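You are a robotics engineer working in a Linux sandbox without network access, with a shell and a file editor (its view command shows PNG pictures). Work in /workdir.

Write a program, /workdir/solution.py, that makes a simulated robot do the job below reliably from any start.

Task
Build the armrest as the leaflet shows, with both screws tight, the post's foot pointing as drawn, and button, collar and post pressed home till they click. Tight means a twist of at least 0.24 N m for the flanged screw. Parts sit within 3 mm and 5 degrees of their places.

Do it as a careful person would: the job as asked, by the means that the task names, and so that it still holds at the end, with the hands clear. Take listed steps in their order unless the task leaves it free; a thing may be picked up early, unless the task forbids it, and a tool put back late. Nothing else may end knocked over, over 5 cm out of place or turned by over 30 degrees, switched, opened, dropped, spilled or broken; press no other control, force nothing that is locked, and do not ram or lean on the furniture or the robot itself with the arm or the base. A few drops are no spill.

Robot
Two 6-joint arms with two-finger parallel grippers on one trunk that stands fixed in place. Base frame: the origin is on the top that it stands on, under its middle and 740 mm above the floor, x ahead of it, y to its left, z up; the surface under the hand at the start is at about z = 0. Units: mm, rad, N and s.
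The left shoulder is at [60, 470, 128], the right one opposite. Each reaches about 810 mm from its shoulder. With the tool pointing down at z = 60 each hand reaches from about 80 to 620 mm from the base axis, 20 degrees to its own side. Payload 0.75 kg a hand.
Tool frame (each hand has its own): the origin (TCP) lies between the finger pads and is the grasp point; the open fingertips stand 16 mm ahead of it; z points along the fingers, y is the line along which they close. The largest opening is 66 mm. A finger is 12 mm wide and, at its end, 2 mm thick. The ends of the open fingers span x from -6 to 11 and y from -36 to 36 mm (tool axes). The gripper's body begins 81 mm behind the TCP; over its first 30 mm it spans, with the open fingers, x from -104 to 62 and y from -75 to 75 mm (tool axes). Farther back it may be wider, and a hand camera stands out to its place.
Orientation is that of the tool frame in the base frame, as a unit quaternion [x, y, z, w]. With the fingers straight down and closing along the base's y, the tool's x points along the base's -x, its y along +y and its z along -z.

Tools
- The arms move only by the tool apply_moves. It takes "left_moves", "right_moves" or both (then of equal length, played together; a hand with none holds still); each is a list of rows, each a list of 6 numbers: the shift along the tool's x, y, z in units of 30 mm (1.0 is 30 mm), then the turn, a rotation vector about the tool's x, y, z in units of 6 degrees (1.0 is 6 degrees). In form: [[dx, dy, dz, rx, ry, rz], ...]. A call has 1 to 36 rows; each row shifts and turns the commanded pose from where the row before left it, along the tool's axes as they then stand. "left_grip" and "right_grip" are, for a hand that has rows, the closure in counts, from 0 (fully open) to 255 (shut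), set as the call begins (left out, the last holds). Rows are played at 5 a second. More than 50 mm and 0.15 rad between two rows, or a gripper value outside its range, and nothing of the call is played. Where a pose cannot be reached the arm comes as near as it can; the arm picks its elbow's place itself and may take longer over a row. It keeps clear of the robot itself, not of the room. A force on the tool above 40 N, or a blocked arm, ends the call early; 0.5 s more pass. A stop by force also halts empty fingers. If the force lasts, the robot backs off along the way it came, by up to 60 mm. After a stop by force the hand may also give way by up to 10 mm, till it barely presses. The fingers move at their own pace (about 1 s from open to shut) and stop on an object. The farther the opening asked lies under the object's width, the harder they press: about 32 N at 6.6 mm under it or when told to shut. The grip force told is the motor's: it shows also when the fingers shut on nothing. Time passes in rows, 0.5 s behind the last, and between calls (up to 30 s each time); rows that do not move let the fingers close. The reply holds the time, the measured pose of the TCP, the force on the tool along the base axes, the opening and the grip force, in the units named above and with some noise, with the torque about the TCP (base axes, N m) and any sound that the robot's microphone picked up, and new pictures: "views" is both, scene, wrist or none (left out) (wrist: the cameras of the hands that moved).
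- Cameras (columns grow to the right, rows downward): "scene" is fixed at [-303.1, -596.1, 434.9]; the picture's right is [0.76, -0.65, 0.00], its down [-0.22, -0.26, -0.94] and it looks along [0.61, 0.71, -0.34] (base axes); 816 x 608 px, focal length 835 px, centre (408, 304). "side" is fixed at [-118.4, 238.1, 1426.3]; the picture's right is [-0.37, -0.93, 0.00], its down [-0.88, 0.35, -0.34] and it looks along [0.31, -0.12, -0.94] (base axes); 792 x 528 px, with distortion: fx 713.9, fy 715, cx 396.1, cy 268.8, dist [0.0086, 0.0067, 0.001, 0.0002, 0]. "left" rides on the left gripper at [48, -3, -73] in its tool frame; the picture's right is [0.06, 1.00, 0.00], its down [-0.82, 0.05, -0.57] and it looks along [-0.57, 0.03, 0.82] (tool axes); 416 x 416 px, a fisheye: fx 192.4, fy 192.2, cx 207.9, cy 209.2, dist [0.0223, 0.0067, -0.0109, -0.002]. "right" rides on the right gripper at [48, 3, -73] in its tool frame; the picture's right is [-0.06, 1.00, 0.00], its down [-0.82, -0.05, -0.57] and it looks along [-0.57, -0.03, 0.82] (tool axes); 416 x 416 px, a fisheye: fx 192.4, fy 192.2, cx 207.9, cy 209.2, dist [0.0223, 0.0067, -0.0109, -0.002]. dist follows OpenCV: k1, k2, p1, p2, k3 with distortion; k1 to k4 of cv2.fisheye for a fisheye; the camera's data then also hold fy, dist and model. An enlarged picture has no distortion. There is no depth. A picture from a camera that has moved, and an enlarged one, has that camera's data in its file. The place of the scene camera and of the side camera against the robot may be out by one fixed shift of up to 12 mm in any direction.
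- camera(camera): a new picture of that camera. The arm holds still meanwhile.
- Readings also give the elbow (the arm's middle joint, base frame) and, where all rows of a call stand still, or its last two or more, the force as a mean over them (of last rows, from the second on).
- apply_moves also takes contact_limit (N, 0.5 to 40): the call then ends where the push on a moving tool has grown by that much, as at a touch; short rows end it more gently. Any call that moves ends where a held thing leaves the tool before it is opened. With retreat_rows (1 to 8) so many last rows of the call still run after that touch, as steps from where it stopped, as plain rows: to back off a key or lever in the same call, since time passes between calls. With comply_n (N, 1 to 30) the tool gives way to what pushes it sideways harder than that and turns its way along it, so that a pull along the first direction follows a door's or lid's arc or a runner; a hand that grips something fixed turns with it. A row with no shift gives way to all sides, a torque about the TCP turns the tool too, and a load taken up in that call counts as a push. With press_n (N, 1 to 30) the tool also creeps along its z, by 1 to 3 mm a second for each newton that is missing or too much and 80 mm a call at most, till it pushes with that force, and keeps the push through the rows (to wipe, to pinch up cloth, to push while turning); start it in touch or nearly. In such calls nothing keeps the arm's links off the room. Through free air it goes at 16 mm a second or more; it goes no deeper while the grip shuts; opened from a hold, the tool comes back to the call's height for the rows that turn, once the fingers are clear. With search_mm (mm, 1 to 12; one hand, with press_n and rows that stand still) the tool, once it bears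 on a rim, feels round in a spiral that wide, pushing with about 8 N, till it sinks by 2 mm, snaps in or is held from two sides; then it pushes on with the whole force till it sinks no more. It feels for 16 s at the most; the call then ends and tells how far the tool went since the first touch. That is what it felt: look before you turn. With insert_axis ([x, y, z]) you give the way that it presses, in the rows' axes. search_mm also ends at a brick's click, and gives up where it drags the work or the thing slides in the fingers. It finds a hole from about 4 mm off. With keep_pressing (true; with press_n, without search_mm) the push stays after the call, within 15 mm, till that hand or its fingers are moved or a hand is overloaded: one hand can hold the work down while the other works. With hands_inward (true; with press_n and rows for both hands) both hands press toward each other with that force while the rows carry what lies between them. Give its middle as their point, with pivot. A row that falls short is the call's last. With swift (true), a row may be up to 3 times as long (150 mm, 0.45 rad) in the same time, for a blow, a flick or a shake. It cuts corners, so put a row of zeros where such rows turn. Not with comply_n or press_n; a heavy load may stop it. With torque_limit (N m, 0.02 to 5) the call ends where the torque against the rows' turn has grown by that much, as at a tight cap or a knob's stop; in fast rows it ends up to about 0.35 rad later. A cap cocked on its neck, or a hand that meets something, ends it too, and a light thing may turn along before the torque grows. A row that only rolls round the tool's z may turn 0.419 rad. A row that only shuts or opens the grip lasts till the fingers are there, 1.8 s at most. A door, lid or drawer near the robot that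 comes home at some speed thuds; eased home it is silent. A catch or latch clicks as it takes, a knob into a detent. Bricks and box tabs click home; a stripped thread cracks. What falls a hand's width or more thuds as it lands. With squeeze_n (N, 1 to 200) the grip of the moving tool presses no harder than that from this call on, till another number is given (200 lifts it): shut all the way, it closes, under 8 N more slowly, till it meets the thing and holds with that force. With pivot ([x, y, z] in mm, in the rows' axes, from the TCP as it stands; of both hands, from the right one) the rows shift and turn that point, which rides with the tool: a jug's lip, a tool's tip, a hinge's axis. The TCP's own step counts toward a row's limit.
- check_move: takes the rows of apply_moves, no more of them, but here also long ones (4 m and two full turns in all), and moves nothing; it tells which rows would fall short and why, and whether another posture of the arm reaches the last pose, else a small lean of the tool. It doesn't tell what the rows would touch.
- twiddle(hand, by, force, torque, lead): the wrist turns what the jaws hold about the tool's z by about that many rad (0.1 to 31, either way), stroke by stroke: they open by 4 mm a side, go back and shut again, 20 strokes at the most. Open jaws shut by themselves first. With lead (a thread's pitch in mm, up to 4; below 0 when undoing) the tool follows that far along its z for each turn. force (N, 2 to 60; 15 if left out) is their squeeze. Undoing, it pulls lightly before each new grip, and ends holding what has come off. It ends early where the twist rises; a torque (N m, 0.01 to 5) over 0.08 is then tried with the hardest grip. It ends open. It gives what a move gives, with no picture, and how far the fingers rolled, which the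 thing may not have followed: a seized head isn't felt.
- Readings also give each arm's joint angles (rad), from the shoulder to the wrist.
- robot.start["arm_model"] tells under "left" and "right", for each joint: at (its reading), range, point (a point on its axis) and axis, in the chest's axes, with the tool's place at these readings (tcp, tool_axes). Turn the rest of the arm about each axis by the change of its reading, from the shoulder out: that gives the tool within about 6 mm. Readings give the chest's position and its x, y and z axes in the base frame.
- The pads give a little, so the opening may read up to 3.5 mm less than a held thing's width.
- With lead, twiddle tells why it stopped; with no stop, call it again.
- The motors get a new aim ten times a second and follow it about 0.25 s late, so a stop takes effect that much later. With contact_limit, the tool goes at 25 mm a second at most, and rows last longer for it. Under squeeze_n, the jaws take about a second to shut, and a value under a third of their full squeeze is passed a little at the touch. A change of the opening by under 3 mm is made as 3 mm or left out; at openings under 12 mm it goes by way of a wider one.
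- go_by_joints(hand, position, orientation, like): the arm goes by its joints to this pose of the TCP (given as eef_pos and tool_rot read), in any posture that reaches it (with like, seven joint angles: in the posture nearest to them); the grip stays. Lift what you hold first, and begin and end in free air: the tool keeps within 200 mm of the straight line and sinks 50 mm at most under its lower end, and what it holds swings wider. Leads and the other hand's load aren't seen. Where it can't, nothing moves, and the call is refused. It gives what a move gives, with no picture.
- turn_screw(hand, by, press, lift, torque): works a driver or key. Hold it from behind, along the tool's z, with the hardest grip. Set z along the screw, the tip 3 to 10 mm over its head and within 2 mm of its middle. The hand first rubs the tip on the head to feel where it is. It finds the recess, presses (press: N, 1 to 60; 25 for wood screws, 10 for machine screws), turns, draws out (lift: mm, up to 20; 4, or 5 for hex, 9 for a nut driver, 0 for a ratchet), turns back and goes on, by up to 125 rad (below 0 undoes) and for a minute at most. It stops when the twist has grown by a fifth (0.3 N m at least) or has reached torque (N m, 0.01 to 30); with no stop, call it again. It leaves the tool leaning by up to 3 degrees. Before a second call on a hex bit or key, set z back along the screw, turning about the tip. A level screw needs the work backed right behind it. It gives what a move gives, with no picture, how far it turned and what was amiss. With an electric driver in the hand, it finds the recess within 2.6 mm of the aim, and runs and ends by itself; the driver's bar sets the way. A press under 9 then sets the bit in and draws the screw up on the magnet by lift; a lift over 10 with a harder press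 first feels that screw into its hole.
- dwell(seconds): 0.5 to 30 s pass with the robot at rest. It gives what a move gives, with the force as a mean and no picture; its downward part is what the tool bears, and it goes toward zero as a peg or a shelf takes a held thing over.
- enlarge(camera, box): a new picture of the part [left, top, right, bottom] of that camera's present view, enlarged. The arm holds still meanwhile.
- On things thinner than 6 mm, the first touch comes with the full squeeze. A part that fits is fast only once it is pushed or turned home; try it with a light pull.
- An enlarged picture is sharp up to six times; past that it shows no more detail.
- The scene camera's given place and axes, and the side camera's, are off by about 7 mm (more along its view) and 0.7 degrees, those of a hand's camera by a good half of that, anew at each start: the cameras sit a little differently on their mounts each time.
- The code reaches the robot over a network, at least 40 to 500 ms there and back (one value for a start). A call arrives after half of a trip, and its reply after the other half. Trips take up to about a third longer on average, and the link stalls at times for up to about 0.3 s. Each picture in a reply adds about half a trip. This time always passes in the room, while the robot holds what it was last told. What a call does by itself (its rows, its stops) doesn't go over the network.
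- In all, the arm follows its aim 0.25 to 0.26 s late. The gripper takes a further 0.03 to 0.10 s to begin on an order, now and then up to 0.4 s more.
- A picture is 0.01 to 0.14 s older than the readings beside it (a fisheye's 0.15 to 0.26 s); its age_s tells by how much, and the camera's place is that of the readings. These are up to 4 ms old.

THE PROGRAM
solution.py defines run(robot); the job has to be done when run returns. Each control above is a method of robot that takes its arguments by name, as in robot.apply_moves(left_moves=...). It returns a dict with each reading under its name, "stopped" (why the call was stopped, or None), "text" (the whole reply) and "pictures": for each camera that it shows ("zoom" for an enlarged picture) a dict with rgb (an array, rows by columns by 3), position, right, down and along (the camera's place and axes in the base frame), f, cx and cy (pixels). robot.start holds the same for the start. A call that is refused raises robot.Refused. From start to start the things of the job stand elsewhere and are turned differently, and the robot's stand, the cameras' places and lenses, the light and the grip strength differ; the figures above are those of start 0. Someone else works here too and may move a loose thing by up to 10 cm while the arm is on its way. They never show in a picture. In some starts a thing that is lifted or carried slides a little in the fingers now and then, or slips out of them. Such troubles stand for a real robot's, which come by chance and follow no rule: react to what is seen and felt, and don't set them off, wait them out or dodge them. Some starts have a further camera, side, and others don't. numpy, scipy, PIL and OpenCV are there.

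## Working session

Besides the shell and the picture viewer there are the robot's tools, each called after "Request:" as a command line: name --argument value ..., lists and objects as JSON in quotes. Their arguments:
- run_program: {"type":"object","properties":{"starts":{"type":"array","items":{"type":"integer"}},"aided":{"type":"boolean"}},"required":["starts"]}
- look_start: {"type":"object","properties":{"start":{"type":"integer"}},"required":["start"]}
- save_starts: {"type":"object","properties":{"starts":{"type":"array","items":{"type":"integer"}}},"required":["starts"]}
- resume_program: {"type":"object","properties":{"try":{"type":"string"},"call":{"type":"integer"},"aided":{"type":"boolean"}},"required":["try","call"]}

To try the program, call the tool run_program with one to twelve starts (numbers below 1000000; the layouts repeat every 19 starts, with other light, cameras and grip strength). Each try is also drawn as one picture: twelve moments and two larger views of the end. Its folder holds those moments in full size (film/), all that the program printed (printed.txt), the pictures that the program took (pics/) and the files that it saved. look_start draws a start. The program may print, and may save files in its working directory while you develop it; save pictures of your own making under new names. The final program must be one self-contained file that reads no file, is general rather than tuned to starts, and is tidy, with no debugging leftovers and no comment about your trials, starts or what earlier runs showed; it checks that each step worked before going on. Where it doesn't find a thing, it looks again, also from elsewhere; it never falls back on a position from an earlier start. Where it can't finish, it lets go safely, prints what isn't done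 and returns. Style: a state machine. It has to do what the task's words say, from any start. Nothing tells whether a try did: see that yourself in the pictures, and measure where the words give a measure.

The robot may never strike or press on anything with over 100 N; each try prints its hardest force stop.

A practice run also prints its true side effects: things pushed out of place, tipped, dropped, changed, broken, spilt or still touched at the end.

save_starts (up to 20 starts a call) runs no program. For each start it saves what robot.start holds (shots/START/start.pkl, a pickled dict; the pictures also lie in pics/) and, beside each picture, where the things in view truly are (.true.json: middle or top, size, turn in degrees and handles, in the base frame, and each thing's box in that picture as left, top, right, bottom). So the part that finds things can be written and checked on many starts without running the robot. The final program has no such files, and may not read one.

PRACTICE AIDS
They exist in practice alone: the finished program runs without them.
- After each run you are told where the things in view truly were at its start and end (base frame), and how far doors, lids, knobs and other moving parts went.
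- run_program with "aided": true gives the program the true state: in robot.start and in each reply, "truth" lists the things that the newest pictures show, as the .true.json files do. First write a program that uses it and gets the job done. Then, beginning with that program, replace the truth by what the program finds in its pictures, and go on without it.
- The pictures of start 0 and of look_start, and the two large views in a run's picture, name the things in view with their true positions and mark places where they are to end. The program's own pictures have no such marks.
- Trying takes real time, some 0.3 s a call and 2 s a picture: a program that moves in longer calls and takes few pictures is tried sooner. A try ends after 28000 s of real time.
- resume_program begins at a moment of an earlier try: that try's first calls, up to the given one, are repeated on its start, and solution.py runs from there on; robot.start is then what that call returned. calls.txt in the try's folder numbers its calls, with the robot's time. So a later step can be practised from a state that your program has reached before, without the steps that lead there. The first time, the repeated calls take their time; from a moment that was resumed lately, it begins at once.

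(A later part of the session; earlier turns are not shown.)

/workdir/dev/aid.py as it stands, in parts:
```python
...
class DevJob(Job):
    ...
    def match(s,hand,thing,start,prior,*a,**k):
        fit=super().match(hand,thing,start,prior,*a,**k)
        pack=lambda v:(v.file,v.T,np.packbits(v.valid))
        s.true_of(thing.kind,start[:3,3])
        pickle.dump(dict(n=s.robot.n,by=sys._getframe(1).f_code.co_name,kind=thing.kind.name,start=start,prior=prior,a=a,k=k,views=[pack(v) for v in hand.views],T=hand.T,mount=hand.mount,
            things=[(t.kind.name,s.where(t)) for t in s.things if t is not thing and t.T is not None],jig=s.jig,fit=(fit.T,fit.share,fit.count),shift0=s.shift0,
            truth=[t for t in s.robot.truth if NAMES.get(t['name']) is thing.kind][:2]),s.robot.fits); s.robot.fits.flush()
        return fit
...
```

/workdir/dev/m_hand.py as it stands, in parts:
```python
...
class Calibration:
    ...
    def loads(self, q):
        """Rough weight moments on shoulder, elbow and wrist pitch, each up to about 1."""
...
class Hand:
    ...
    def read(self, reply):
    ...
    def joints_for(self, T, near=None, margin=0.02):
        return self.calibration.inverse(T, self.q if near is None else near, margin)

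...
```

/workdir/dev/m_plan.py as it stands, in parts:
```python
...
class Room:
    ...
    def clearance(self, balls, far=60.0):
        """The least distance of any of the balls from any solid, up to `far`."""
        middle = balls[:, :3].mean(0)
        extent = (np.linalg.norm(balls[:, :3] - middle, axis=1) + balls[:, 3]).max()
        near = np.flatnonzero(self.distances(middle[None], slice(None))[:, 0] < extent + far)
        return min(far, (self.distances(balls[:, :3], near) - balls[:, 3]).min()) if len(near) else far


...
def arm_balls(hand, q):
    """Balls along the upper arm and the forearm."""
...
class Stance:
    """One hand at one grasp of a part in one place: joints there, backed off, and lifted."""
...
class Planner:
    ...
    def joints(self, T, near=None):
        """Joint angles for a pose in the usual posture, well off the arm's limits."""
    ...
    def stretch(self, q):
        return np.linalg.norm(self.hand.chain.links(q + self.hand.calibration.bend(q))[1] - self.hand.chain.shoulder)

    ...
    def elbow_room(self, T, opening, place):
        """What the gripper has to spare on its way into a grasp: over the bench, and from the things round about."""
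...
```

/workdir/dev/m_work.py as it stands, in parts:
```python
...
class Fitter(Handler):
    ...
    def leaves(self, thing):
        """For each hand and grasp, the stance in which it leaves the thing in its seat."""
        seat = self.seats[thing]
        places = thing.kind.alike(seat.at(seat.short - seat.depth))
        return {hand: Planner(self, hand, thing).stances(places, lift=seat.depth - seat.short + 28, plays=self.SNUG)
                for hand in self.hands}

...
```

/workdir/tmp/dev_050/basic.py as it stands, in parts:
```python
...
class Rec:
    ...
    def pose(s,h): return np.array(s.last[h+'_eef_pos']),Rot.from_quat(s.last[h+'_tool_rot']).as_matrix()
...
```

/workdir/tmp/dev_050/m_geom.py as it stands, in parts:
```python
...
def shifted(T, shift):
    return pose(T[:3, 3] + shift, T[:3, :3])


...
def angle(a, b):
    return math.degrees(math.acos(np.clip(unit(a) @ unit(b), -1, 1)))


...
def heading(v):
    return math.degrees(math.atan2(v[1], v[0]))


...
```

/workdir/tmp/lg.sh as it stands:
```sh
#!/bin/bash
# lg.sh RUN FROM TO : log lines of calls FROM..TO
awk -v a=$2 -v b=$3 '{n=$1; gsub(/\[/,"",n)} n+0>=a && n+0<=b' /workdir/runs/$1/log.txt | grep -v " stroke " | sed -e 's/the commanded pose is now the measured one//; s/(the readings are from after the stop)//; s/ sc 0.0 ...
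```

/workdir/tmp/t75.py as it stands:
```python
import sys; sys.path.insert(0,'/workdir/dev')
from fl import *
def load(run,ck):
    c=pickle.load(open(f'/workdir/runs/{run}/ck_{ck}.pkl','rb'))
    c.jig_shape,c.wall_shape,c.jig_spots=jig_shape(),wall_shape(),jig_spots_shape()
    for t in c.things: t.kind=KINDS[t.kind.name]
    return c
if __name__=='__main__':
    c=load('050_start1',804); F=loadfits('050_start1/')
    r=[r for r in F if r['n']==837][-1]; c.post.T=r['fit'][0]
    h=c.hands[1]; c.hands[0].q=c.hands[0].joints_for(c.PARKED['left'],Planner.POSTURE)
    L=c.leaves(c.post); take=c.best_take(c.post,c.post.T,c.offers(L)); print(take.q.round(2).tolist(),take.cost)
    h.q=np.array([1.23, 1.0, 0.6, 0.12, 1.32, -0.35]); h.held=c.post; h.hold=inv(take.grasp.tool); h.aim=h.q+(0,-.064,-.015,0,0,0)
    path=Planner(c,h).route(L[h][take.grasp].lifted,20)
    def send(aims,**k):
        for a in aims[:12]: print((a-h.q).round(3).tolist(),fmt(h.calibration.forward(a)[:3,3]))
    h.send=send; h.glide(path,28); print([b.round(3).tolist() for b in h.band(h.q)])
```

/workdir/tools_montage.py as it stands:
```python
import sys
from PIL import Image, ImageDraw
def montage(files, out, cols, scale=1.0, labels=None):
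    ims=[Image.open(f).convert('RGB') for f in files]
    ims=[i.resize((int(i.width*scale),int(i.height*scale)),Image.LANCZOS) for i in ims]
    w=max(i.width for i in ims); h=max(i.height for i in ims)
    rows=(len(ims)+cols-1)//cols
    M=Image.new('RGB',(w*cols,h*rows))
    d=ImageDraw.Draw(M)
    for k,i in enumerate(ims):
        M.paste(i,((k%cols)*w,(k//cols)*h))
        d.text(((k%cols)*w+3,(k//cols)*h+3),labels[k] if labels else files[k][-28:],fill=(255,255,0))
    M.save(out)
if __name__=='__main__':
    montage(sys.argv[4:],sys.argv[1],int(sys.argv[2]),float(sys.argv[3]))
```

View /workdir/tmp/m.jpg

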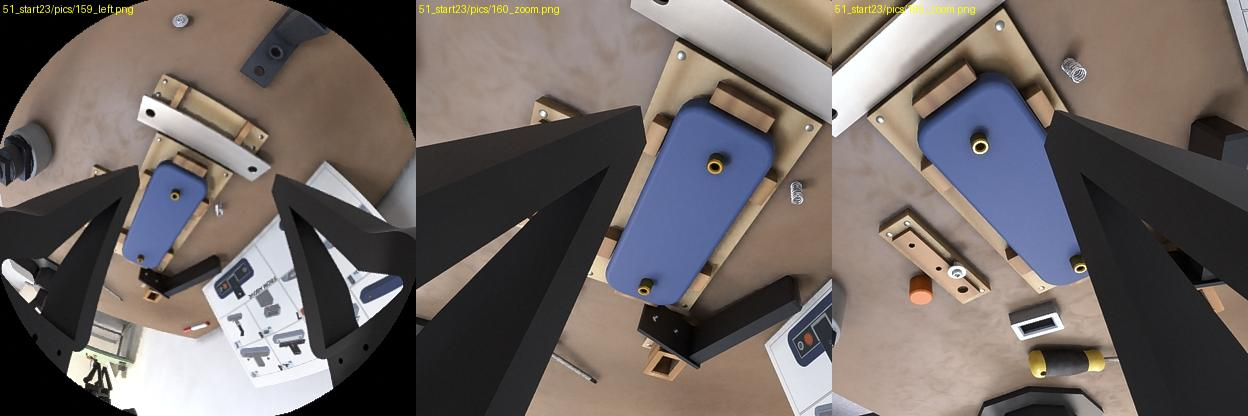

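```bash
cd /workdir; cat > tmp/t95.py <<'EOF'
import glob,re,sys,collections
import numpy as np
rows=[]
for d in sorted(sum((glob.glob(f'/workdir/runs/{r}_*') for r in sys.argv[1:]),[])):
    if d.endswith('051_start27'): continue
    L=open(d+'/log.txt').read().split('\n'); cur=None
    for l in L:
        m=re.match(r'(\d+) \S+ pick (\w) (\w+) (\S+) (\S+)',l)
        if m: cur=dict(run=d.split('/')[-1],n=int(m[1]),hand=m[2],kind=m[3],w=m[4],lean=m[5],z=None,slip=None); rows.append(cur)
        m=re.match(r'(\d+) \S+ at grasp \w \[(.*?)\]',l)
        if m and cur: cur['z']=float(m[2].split()[2]); cur['ng']=int(m[1])
        if cur and ('left the tool' in l or 'slipped' in l) and cur['slip'] is None: cur['slip']=l.strip()[:60]
for k in sorted({r['kind'] for r in rows}):
    z=[r['z'] for r in rows if r['kind']==k and r['z'] is not None]
    print(k,len(z),np.percentile(z,[0,10,50,90,100]).round(1))
for r in rows:
    if r['slip']: print(r)
EOF
python tmp/t95.py 047 048 049 050 051; grep -h "left the tool" runs/051_start27/log.txt | cut -c1-80; grep -h "at grasp\|closed\|inspect" runs/051_start27/log.txt | head -12 | cut -c1-170
```

```text
button 26 [-0.9 -0.8  0.1  0.5  0.7]
collar 27 [-0.9 -0.7 -0.2  0.5  0.8]
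plate 26 [-0.9 -0.8 -0.2  0.3  1. ]
post 39 [-0.9 -0.7 -0.2  0.4  0.7]
screw 55 [-3.3 -0.8 -0.2  0.7  1. ]
screwdriver 45 [-1.  -0.6  0.2  0.6  3.3]
sleeve 25 [-0.9 -0.7 -0.   0.4  0.7]
spring 28 [-3.2 -0.8  0.3  0.9  2.1]
{'run': '047_start0', 'n': 416, 'hand': 'r', 'kind': 'screwdriver', 'w': '33.20', 'lean': '18.50', 'z': -0.28, 'slip': '[427 apply_moves] stopped in row 5 (right hand): the held th', 'ng': 423}
{'run': '049_start2', 'n': 487, 'hand': 'r', 'kind': 'screwdriver', 'w': '33.20', 'lean': '18.50', 'z': -0.2, 'slip': '[502 apply_moves] stopped in row 5 (right hand): the held th', 'ng': 498}
{'run': '050_start6', 'n': 412, 'hand': 'r', 'kind': 'screwdriver', 'w': '33.20', 'lean': '18.50', 'z': -0.18, 'slip': '[422 apply_moves] stopped in row 4 (right hand): the held th', 'ng': 418}
{'run': '050_start7', 'n': 98, 'hand': 'l', 'kind': 'sleeve', 'w': '31.20', 'lean': '20.00', 'z': 0.36, 'slip': '[109 apply_moves] stopped in row 8 (left hand): the held thi', 'ng': 105}
{'run': '051_start23', 'n': 87, 'hand': 'l', 'kind': 'plate', 'w': '48', 'lean': '0.00', 'z': 0.99, 'slip': '[100 apply_moves] stopped in row 6 (left hand): the held thi', 'ng': 96}
{'run': '051_start30', 'n': 182, 'hand': 'l', 'kind': 'screw', 'w': '20', 'lean': '1.75', 'z': -0.5, 'slip': '[289 apply_moves] stopped in row 6 (right hand): the held th', 'ng': 190}
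{'run': '051_start35', 'n': 205, 'hand': 'l', 'kind': 'screw', 'w': '20', 'lean': '9.63', 'z': 0.72, 'slip': '[355 apply_moves] stopped in row 6 (right hand): the held th', 'ng': 212}
{'run': '051_start37', 'n': 177, 'hand': 'l', 'kind': 'screw', 'w': '20', 'lean': '8.79', 'z': -0.24, 'slip': '[433 apply_moves] stopped in row 6 (left hand): the held thi', 'ng': 189}
  [186 apply_moves] stopped in row 6 (left hand): the held thing left the tool; 
186 TROUBLE PLATE m_hand.Stopped: the left hand was stopped: stopped in row 6 (l
  [215 apply_moves] stopped in row 6 (left hand): the held thing left the tool; 
215 TROUBLE PLATE m_hand.Stopped: the left hand was stopped: stopped in row 6 (l
  [2533 apply_moves] stopped in row 20 (right hand): the held thing left the too
2533 TROUBLE INSERT m_hand.Stopped: the right hand was stopped: stopped in row 2
  [2649 apply_moves] stopped in row 26 (right hand): the held thing left the too
180 425s inspect l plate sh 0.98 n 611 sc 1.87 moved [1.3 -3.7 -0.1 2.2 -1.2 0.1] p [376.8 175.1 30.3] tilt 2  #34
183 432s at grasp l [-0.16 -0.34 -0.22] [-5.6 3.9 0.1]
185 435s closed l 47.20 32.70 48
210 477s inspect l plate sh 0.96 n 599 sc 1.89 moved [0.6 -5.7 4.2 1.1 -0.7 -0.2] p [376.4 175.2 28.2] tilt 1  #38
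212 482s at grasp l [0.59 -0.45 0.17] [0.8 -1.8 2.5]
214 486s closed l 47.20 33.20 48
239 525s inspect l plate sh 0.96 n 604 sc 1.87 moved [3.0 -4.2 4.6 0.9 -0.8 0.5] p [378.1 177.5 28.6] tilt 1  #41
241 530s at grasp l [0.73 -0.79 0.74] [-4.1 4.5 -0.9]
243 534s closed l 47.20 32.60 48
357 696s inspect l plate sh 0.97 n 610 sc 1.88 moved [-2.2 -3.0 5.7 2.1 0.2 0.2] p [375.3 178.9 29.7] tilt 2  #63
360 703s at grasp l [0.14 -0.72 -0.24] [1.4 -1.0 3.3]
362 706s closed l 47.20 33.20 48
```

```bash
cd /workdir; bash tmp/lg.sh 051_start36 850 900 200 | head -14; grep -h "post" runs/051_start36/log.txt | head -8 | cut -c1-190; echo; bash tmp/lg.sh 051_start37 735 790 200 | head -14;  grep -h "post" runs/051_start37/log.txt | head -8 | cut -c1-190; cat tmp/t64.py tmp/t66.py
```

```text
850 1388s pushed r 22 [337.7 35.4 129.4] [4.5 8.2 19.1] 37.40
851 1390s pushed r 26 [337.5 35.2 129.2] [-1.5 0.4 16.8] 37.40
  [852 apply_moves] None snap
852 1390s pushed r 30 [337.8 35.6 129.2] [7.3 9.3 30.4] 37.40
858 1396s confirm r collar sh 0.96 n 402 moved [-0.27 0.10 -0.62 -0.37 0.11 0.07] p [338.0 35.5 138.1] tilt 0 ERR [-0.33 0.08 -0.88] yaw 90 tilt 0 z 130.0 #119
858 1396s refit r collar sh 0.91 n 379 moved [-0.25 -0.09 -0.28 -0.08 0.00 0.06] p [338.0 35.3 138.5] tilt 0 ERR [-0.31 -0.11 -0.53] yaw 90 tilt 0 z 130.0 #120
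858 1396s state  POST
858 TROUBLE POST Trouble: no hand can take the post as it lies ['run', 'do_post', 'mount', 'set_in', 'fetch', 'rearrange']
868 1408s large  post sh 0.96 n 853 sc 1.59 moved  p [473.7 -62.6 27.7] tilt 88 ERR [0.37 -0.93 -1.32] yaw 12 tilt 88 z -4.0 #121
868 TROUBLE POST Trouble: no hand can take the post as it lies ['run', 'do_post', 'mount', 'set_in', 'fetch', 'rearrange']
878 1422s large  post sh 0.94 n 842 sc 1.58 moved  p [473.5 -62.7 27.9] tilt 88 ERR [0.24 -0.99 -1.13] yaw 12 tilt 88 z -4.0 #122
878 TROUBLE POST Trouble: no hand can take the post as it lies ['run', 'do_post', 'mount', 'set_in', 'fetch', 'rearrange']
888 1437s large  post sh 0.95 n 851 sc 1.60 moved  p [473.6 -62.7 28.1] tilt 88 ERR [0.29 -1.00 -0.89] yaw 12 tilt 88 z -4.0 #123
888 TROUBLE POST Trouble: no hand can take the post as it lies ['run', 'do_post', 'mount', 'set_in', 'fetch', 'rearrange']
30 35s large  post sh 0.89 n 1548 sc 1.62 moved  p [473.3 -62.5 28.3] tilt 88 ERR [-0.01 -0.87 -0.72] yaw 12 tilt 88 z -4.0 #4
61 TROUBLE ARRANGE m_hand.Trouble: no hand can take the post as it lies ['run', 'do_arrange', 'keep_in_reach', 'rearrange']
552 946s large  post sh 0.91 n 1241 sc 1.56 moved  p [473.5 -62.5 27.7] tilt 88 ERR [0.20 -0.84 -1.31] yaw 12 tilt 88 z -4.0 #70
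858 TROUBLE POST m_hand.Trouble: no hand can take the post as it lies ['run', 'do_post', 'mount', 'set_in', 'fetch', 'rearrange']
868 1408s large  post sh 0.96 n 853 sc 1.59 moved  p [473.7 -62.6 27.7] tilt 88 ERR [0.37 -0.93 -1.32] yaw 12 tilt 88 z -4.0 #121
868 TROUBLE POST m_hand.Trouble: no hand can take the post as it lies ['run', 'do_post', 'mount', 'set_in', 'fetch', 'rearrange']
878 1422s large  post sh 0.94 n 842 sc 1.58 moved  p [473.5 -62.7 27.9] tilt 88 ERR [0.24 -0.99 -1.13] yaw 12 tilt 88 z -4.0 #122
878 TROUBLE POST m_hand.Trouble: no hand can take the post as it lies ['run', 'do_post', 'mount', 'set_in', 'fetch', 'rearrange']

735 1076s pushed r 22 [393.0 -10.0 129.1] [-4.7 -6.3 12.0] 57.20
  [736 apply_moves] None snap
736 1077s pushed r 26 [392.9 -9.8 128.0] [-0.2 -3.7 15.0] 57.40
742 1082s confirm r collar sh 1.00 n 363 moved [-1.04 0.33 -1.09 0.17 -0.37 -0.20] p [392.8 -9.2 137.9] tilt 1 ERR [-0.92 0.85 -1.14] yaw 90 tilt 0 z 130.0 #98
742 1082s refit r collar sh 0.99 n 360 moved [-1.10 0.33 -0.46 -0.00 -0.00 -0.19] p [392.7 -9.2 138.5] tilt 0 ERR [-0.98 0.85 -0.50] yaw 90 tilt 0 z 130.0 #99
742 1082s state  POST
742 TROUBLE POST Trouble: no hand can take the post as it lies ['run', 'do_post', 'mount', 'set_in', 'fetch', 'rearrange']
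752 1095s large  post sh 0.92 n 827 sc 1.63 moved  p [508.6 -77.9 26.8] tilt 88 ERR [0.97 -0.72 -1.18] yaw 6 tilt 88 z -4.0 #100
752 TROUBLE POST Trouble: no hand can take the post as it lies ['run', 'do_post', 'mount', 'set_in', 'fetch', 'rearrange']
762 1108s large  post sh 0.92 n 828 sc 1.63 moved  p [508.5 -78.0 27.2] tilt 88 ERR [0.84 -0.76 -0.79] yaw 6 tilt 88 z -4.0 #101
762 TROUBLE POST Trouble: no hand can take the post as it lies ['run', 'do_post', 'mount', 'set_in', 'fetch', 'rearrange']
772 1122s large  post sh 0.93 n 841 sc 1.64 moved  p [508.5 -78.0 27.1] tilt 88 ERR [0.85 -0.76 -0.91] yaw 6 tilt 88 z -4.0 #102
772 TROUBLE POST Trouble: no hand can take the post as it lies ['run', 'do_post', 'mount', 'set_in', 'fetch', 'rearrange']
782 1135s large  post sh 0.94 n 843 sc 1.65 moved  p [508.5 -78.0 27.1] tilt 88 ERR [0.84 -0.76 -0.94] yaw 6 tilt 88 z -4.0 #103
30 29s large  post sh 0.89 n 1580 sc 1.68 moved  p [508.1 -77.9 27.6] tilt 88 ERR [0.42 -0.68 -0.44] yaw 6 tilt 88 z -4.0 #4
57 TROUBLE ARRANGE m_hand.Trouble: no hand can take the post as it lies ['run', 'do_arrange', 'keep_in_reach', 'rearrange']
560 858s large  post sh 0.91 n 1320 sc 1.65 moved  p [508.2 -77.9 27.4] tilt 88 ERR [0.61 -0.74 -0.62] yaw 6 tilt 88 z -4.0 #65
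742 TROUBLE POST m_hand.Trouble: no hand can take the post as it lies ['run', 'do_post', 'mount', 'set_in', 'fetch', 'rearrange']
752 1095s large  post sh 0.92 n 827 sc 1.63 moved  p [508.6 -77.9 26.8] tilt 88 ERR [0.97 -0.72 -1.18] yaw 6 tilt 88 z -4.0 #100
752 TROUBLE POST m_hand.Trouble: no hand can take the post as it lies ['run', 'do_post', 'mount', 'set_in', 'fetch', 'rearrange']
762 1108s large  post sh 0.92 n 828 sc 1.63 moved  p [508.5 -78.0 27.2] tilt 88 ERR [0.84 -0.76 -0.79] yaw 6 tilt 88 z -4.0 #101
762 TROUBLE POST m_hand.Trouble: no hand can take the post as it lies ['run', 'do_post', 'mount', 'set_in', 'fetch', 'rearrange']
import sys; sys.path.insert(0,'/workdir/dev')
from fake import *
import m_plan,inspect,textwrap,re,collections
src=textwrap.dedent(inspect.getsource(Planner.stance)); k=[0]
def rep(m): k[0]+=1; return 'return why(%d)'%k[0]
src=re.sub(r'return None',rep,src); W=collections.Counter()
def why(i): W[i]+=1
m_plan.why=why; exec(src,m_plan.__dict__); Planner.stance=m_plan.stance
def gt(g,kind): return '%d%s'%(round(math.degrees(math.atan2(-g.tool[0,2],-g.tool[2,2]))),'' if g.cost==0 else '*')
def show(c,thing,places,**o):
    for h in c.hands:
        out=[]
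        for g in thing.kind.grasps:
            W.clear(); st=Planner(c,h,thing).cheapest({g:0},places,**o)
            W.pop(1,None)
            if st or W: out.append(gt(g,thing.kind)+(':ok%.0f'%st.cost if st else ':'+''.join(map(str,sorted(W)))))
        print('  ',h.side,' '.join(out))
def built(n):
    c=fake_job(n); c.note=lambda *a:None
    c.plate.T=c.pad.T@pose(PAD_TOP*EZ,about(EZ,-90)); c.sleeve.T=c.pad.T@pose((PAD_TOP+4)*EZ,about(EZ,-90)); c.plate.fixed=c.sleeve.fixed=True
    return c
if __name__=='__main__':
    print('1 tilt 2 joints 3 arm 4 bench 5 room')
    for n in (6,1):
        c=built(n); s=max(c.screws,key=lambda s:angle(s.T[:3,2],EZ)); print(n,'screw',fmt(s.middle),fmt(s.T[:3,2]),fmt(c.jig[:3,3]))
        show(c,s,SCREW.alike(s.T))
        for y in (-STUD,STUD):
            print(' seat',y); show(c,s,SCREW.alike(c.pad.T@pose((0,y,45.9))),lift=32,plays=c.SNUG)
    for n in (12,15,10):
        c=built(n); s=c.spring; print(n,'spring',fmt(s.middle),fmt(s.T[:3,2]),fmt(c.jig[:3,3]))
        show(c,s,SPRING.alike(s.T)); print(' seat'); show(c,s,SPRING.alike(c.sleeve.T@pose((BOSS,0,15))),lift=37,plays=c.SNUG)
    c=built(1); s=c.collar; c.post.T=None; print('collar',fmt(s.middle),fmt(s.T[:3,2]),fmt(s.T[:3,0])); show(c,s,COLLAR.alike(s.T))
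    for n in (0,1,4,9,2):
        c=built(n); s=c.post; print(n,'post seat'); show(c,s,[c.sleeve.T@pose((0,0,8.5))],lift=125,plays=c.SNUG)
from t64 import *
def detail(c,s,hand,places,opening):
    pl=Planner(c,hand,s)
    for g in s.kind.grasps:
      for place in places:
        T=place@g.tool
        if T[2,2]<-0.5 and abs(T[2,1])<0.3:
            q=pl.joints(T)
            if q is None: continue
            b=placed_balls(T,hand_balls(opening)); d=pl.room.distances(b[:,:3],slice(None))-b[:,3]; i,j=np.unravel_index(d.argmin(),d.shape)
            print(gt(g,s.kind),fmt(T[:3,3]),fmt(T[:3,2]),'%.2f'%T[2,1],'%.0f'%pl.stretch(q),'%.1f'%d.min(),fmt(pl.room.middles[i]),fmt(b[j]),'low %.1f'%(b[:,2]-b[:,3]).min())
if __name__=='__main__':
    c=fake_job(12); s=c.spring; c.screws[0].T=None
    print([ (t.kind.name,fmt(t.middle)) for t in c.things if t.T is not None])
    detail(c,s,c.hands[0],SPRING.alike(s.T),18)
    print([fmt(p[:2]) for p in c.free_spots(s,[c.hands[:1],c.hands[1:]])])
    print([fmt(p[:2]) for p in c.free_spots(s,[c.hands[:1],c.hands[1:]],Thing(SLEEVE,c.pad.T@pose((0,0,42),about(EZ,-90))))])
    c=fake_job(16); s=c.post
    detail(c,s,c.hands[1],[s.T],27)
```

```bash
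cd /workdir; cat > tmp/t96.py <<'EOF'
import sys; sys.path.insert(0,'/workdir/dev'); sys.path.insert(0,'/workdir/tmp')
from t75 import *
def why(c,hand,thing,g,place,lift=30,plays=(7,5,3.5)):
    pl=Planner(c,hand,thing); T=place@g.tool
    if T[2, 2] > (0.1 if T[2, 3] > 50 else -0.5) or abs(T[2, 1]) > 0.52: return None
    J=[]
    for goal in (T, T @ pose(-Stance.BACK * EZ), shifted(T, lift * EZ)):
        q=pl.joints(goal,J[0] if J else None)
        if q is None:
            q=hand.joints_for(goal,Planner.POSTURE,0.0)
            return 'joints %d %s'%(len(J),None if q is None else (q.round(2).tolist(),round(pl.stretch(q))))
        J.append(q)
    load=max(hand.calibration.loads(q)[1,0] for q in J[::2])
    return 'load %.3f arm %.0f stretch %.0f'%(load,pl.room.clearance(arm_balls(hand,J[0])),max(pl.stretch(q) for q in J))+' '+str([np.round(pl.elbow_room(T,min(66,round(g.width+2*p)),place),1).tolist() for p in plays])
if __name__=='__main__':
  for run,ck in (('051_start36',858),('051_start37',742)):
    c=load(run,ck); c.note=lambda *a:None; s=c.post
    print(run,fmt(c.jig[:3,3]),fmt(s.T[:3,3]),fmt(s.T[:3,2]),fmt(c.leaflet.T[:3,3]),heading(c.leaflet.T[:3,0]))
    for h in c.hands:
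        for g in s.kind.grasps:
            w=why(c,h,s,g,s.T)
            if w and 'None' not in w: print(h.side,g.point[2],round(angle(g.tool[:3,2],EZ)),w)
    L=c.leaves(s)
    for h in L: print(h.side,[(g.point[2],round(angle(g.tool[:3,2],EZ)),round(g.tool[0,2],1),round(st.cost,1)) for g,st in L[h].items()])
EOF
python tmp/t96.py; python tools_montage.py tmp/m.jpg 2 0.8 runs/051_start36/pics/000_scene.png runs/051_start37/pics/000_scene.png
```

```text
051_start36 [338.3 36.4 0.0] [508.2 16.4 20.0] [0.02 -1.00 0.03] [536.5 89.9 -0.5] 12.648230421173919
right 122.0 107 load 0.847 arm 60 stretch 588 [[12.2, 10.0], [12.5, 10.0], [12.7, 10.0]]
right 122.0 98 joints 0 ([0.61, 1.07, 0.47, 0.2, 1.64, -0.94], 600)
right 122.0 118 load 0.823 arm 60 stretch 564 [[11.9, -2.0], [12.2, -2.0], [12.4, -2.0]]
right 111.0 107 load 0.857 arm 60 stretch 594 [[11.9, 10.0], [12.2, 10.0], [12.4, 10.0]]
right 111.0 118 load 0.832 arm 60 stretch 569 [[11.6, 10.0], [11.9, 10.0], [12.1, 10.0]]
right 95.0 107 joints 1 ([0.58, 1.03, 0.43, 0.33, 1.63, -0.94], 602)
right 45.0 120 load 0.889 arm 60 stretch 599 [[9.5, 1.2], [9.8, 1.2], [10.0, 1.2]]
left [(np.float64(122.0), 107, np.float64(1.0), 8.5), (np.float64(122.0), 98, np.float64(1.0), np.float64(11.0)), (np.float64(111.0), 107, np.float64(1.0), np.float64(11.4)), (np.float64(111.0), 118, np.float64(0.9), np.float64(8.3))]
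right [(np.float64(122.0), 107, np.float64(-1.0), 8.5), (np.float64(122.0), 98, np.float64(-1.0), np.float64(11.0)), (np.float64(111.0), 107, np.float64(-1.0), np.float64(11.4)), (np.float64(111.0), 118, np.float64(-0.9), np.float64(8.4))]
051_start37 [392.7 -10.1 0.0] [552.4 -3.8 20.3] [-0.10 -0.99 0.03] [582.6 29.3 -0.1] 0.09306497067278897
right 122.0 107 load 0.853 arm 60 stretch 588 [[13.0, -9.0], [13.3, -9.0], [13.5, -9.0]]
right 122.0 98 joints 0 ([0.57, 1.11, 0.39, 0.16, 1.65, -0.92], 603)
right 122.0 118 load 0.826 arm 60 stretch 563 [[12.7, -8.9], [13.0, -8.9], [13.1, -8.9]]
right 111.0 107 load 0.864 arm 60 stretch 594 [[12.7, -10.2], [12.9, -10.2], [13.1, -10.2]]
right 111.0 118 load 0.836 arm 60 stretch 569 [[12.3, -10.2], [12.6, -10.2], [12.8, -10.2]]
right 95.0 107 joints 1 ([0.54, 1.06, 0.38, 0.28, 1.62, -0.92], 603)
right 45.0 120 joints 2 ([0.57, 1.09, 0.41, 0.45, 1.4, -0.92], 602)
left [(np.float64(122.0), 107, np.float64(1.0), 8.5), (np.float64(122.0), 98, np.float64(1.0), np.float64(11.0)), (np.float64(111.0), 107, np.float64(1.0), np.float64(11.4)), (np.float64(111.0), 118, np.float64(0.9), np.float64(8.3))]
right [(np.float64(122.0), 107, np.float64(-1.0), 8.5), (np.float64(122.0), 98, np.float64(-1.0), np.float64(11.0)), (np.float64(111.0), 107, np.float64(-1.0), np.float64(11.4)), (np.float64(111.0), 118, np.float64(-0.9), np.float64(8.3))]
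```

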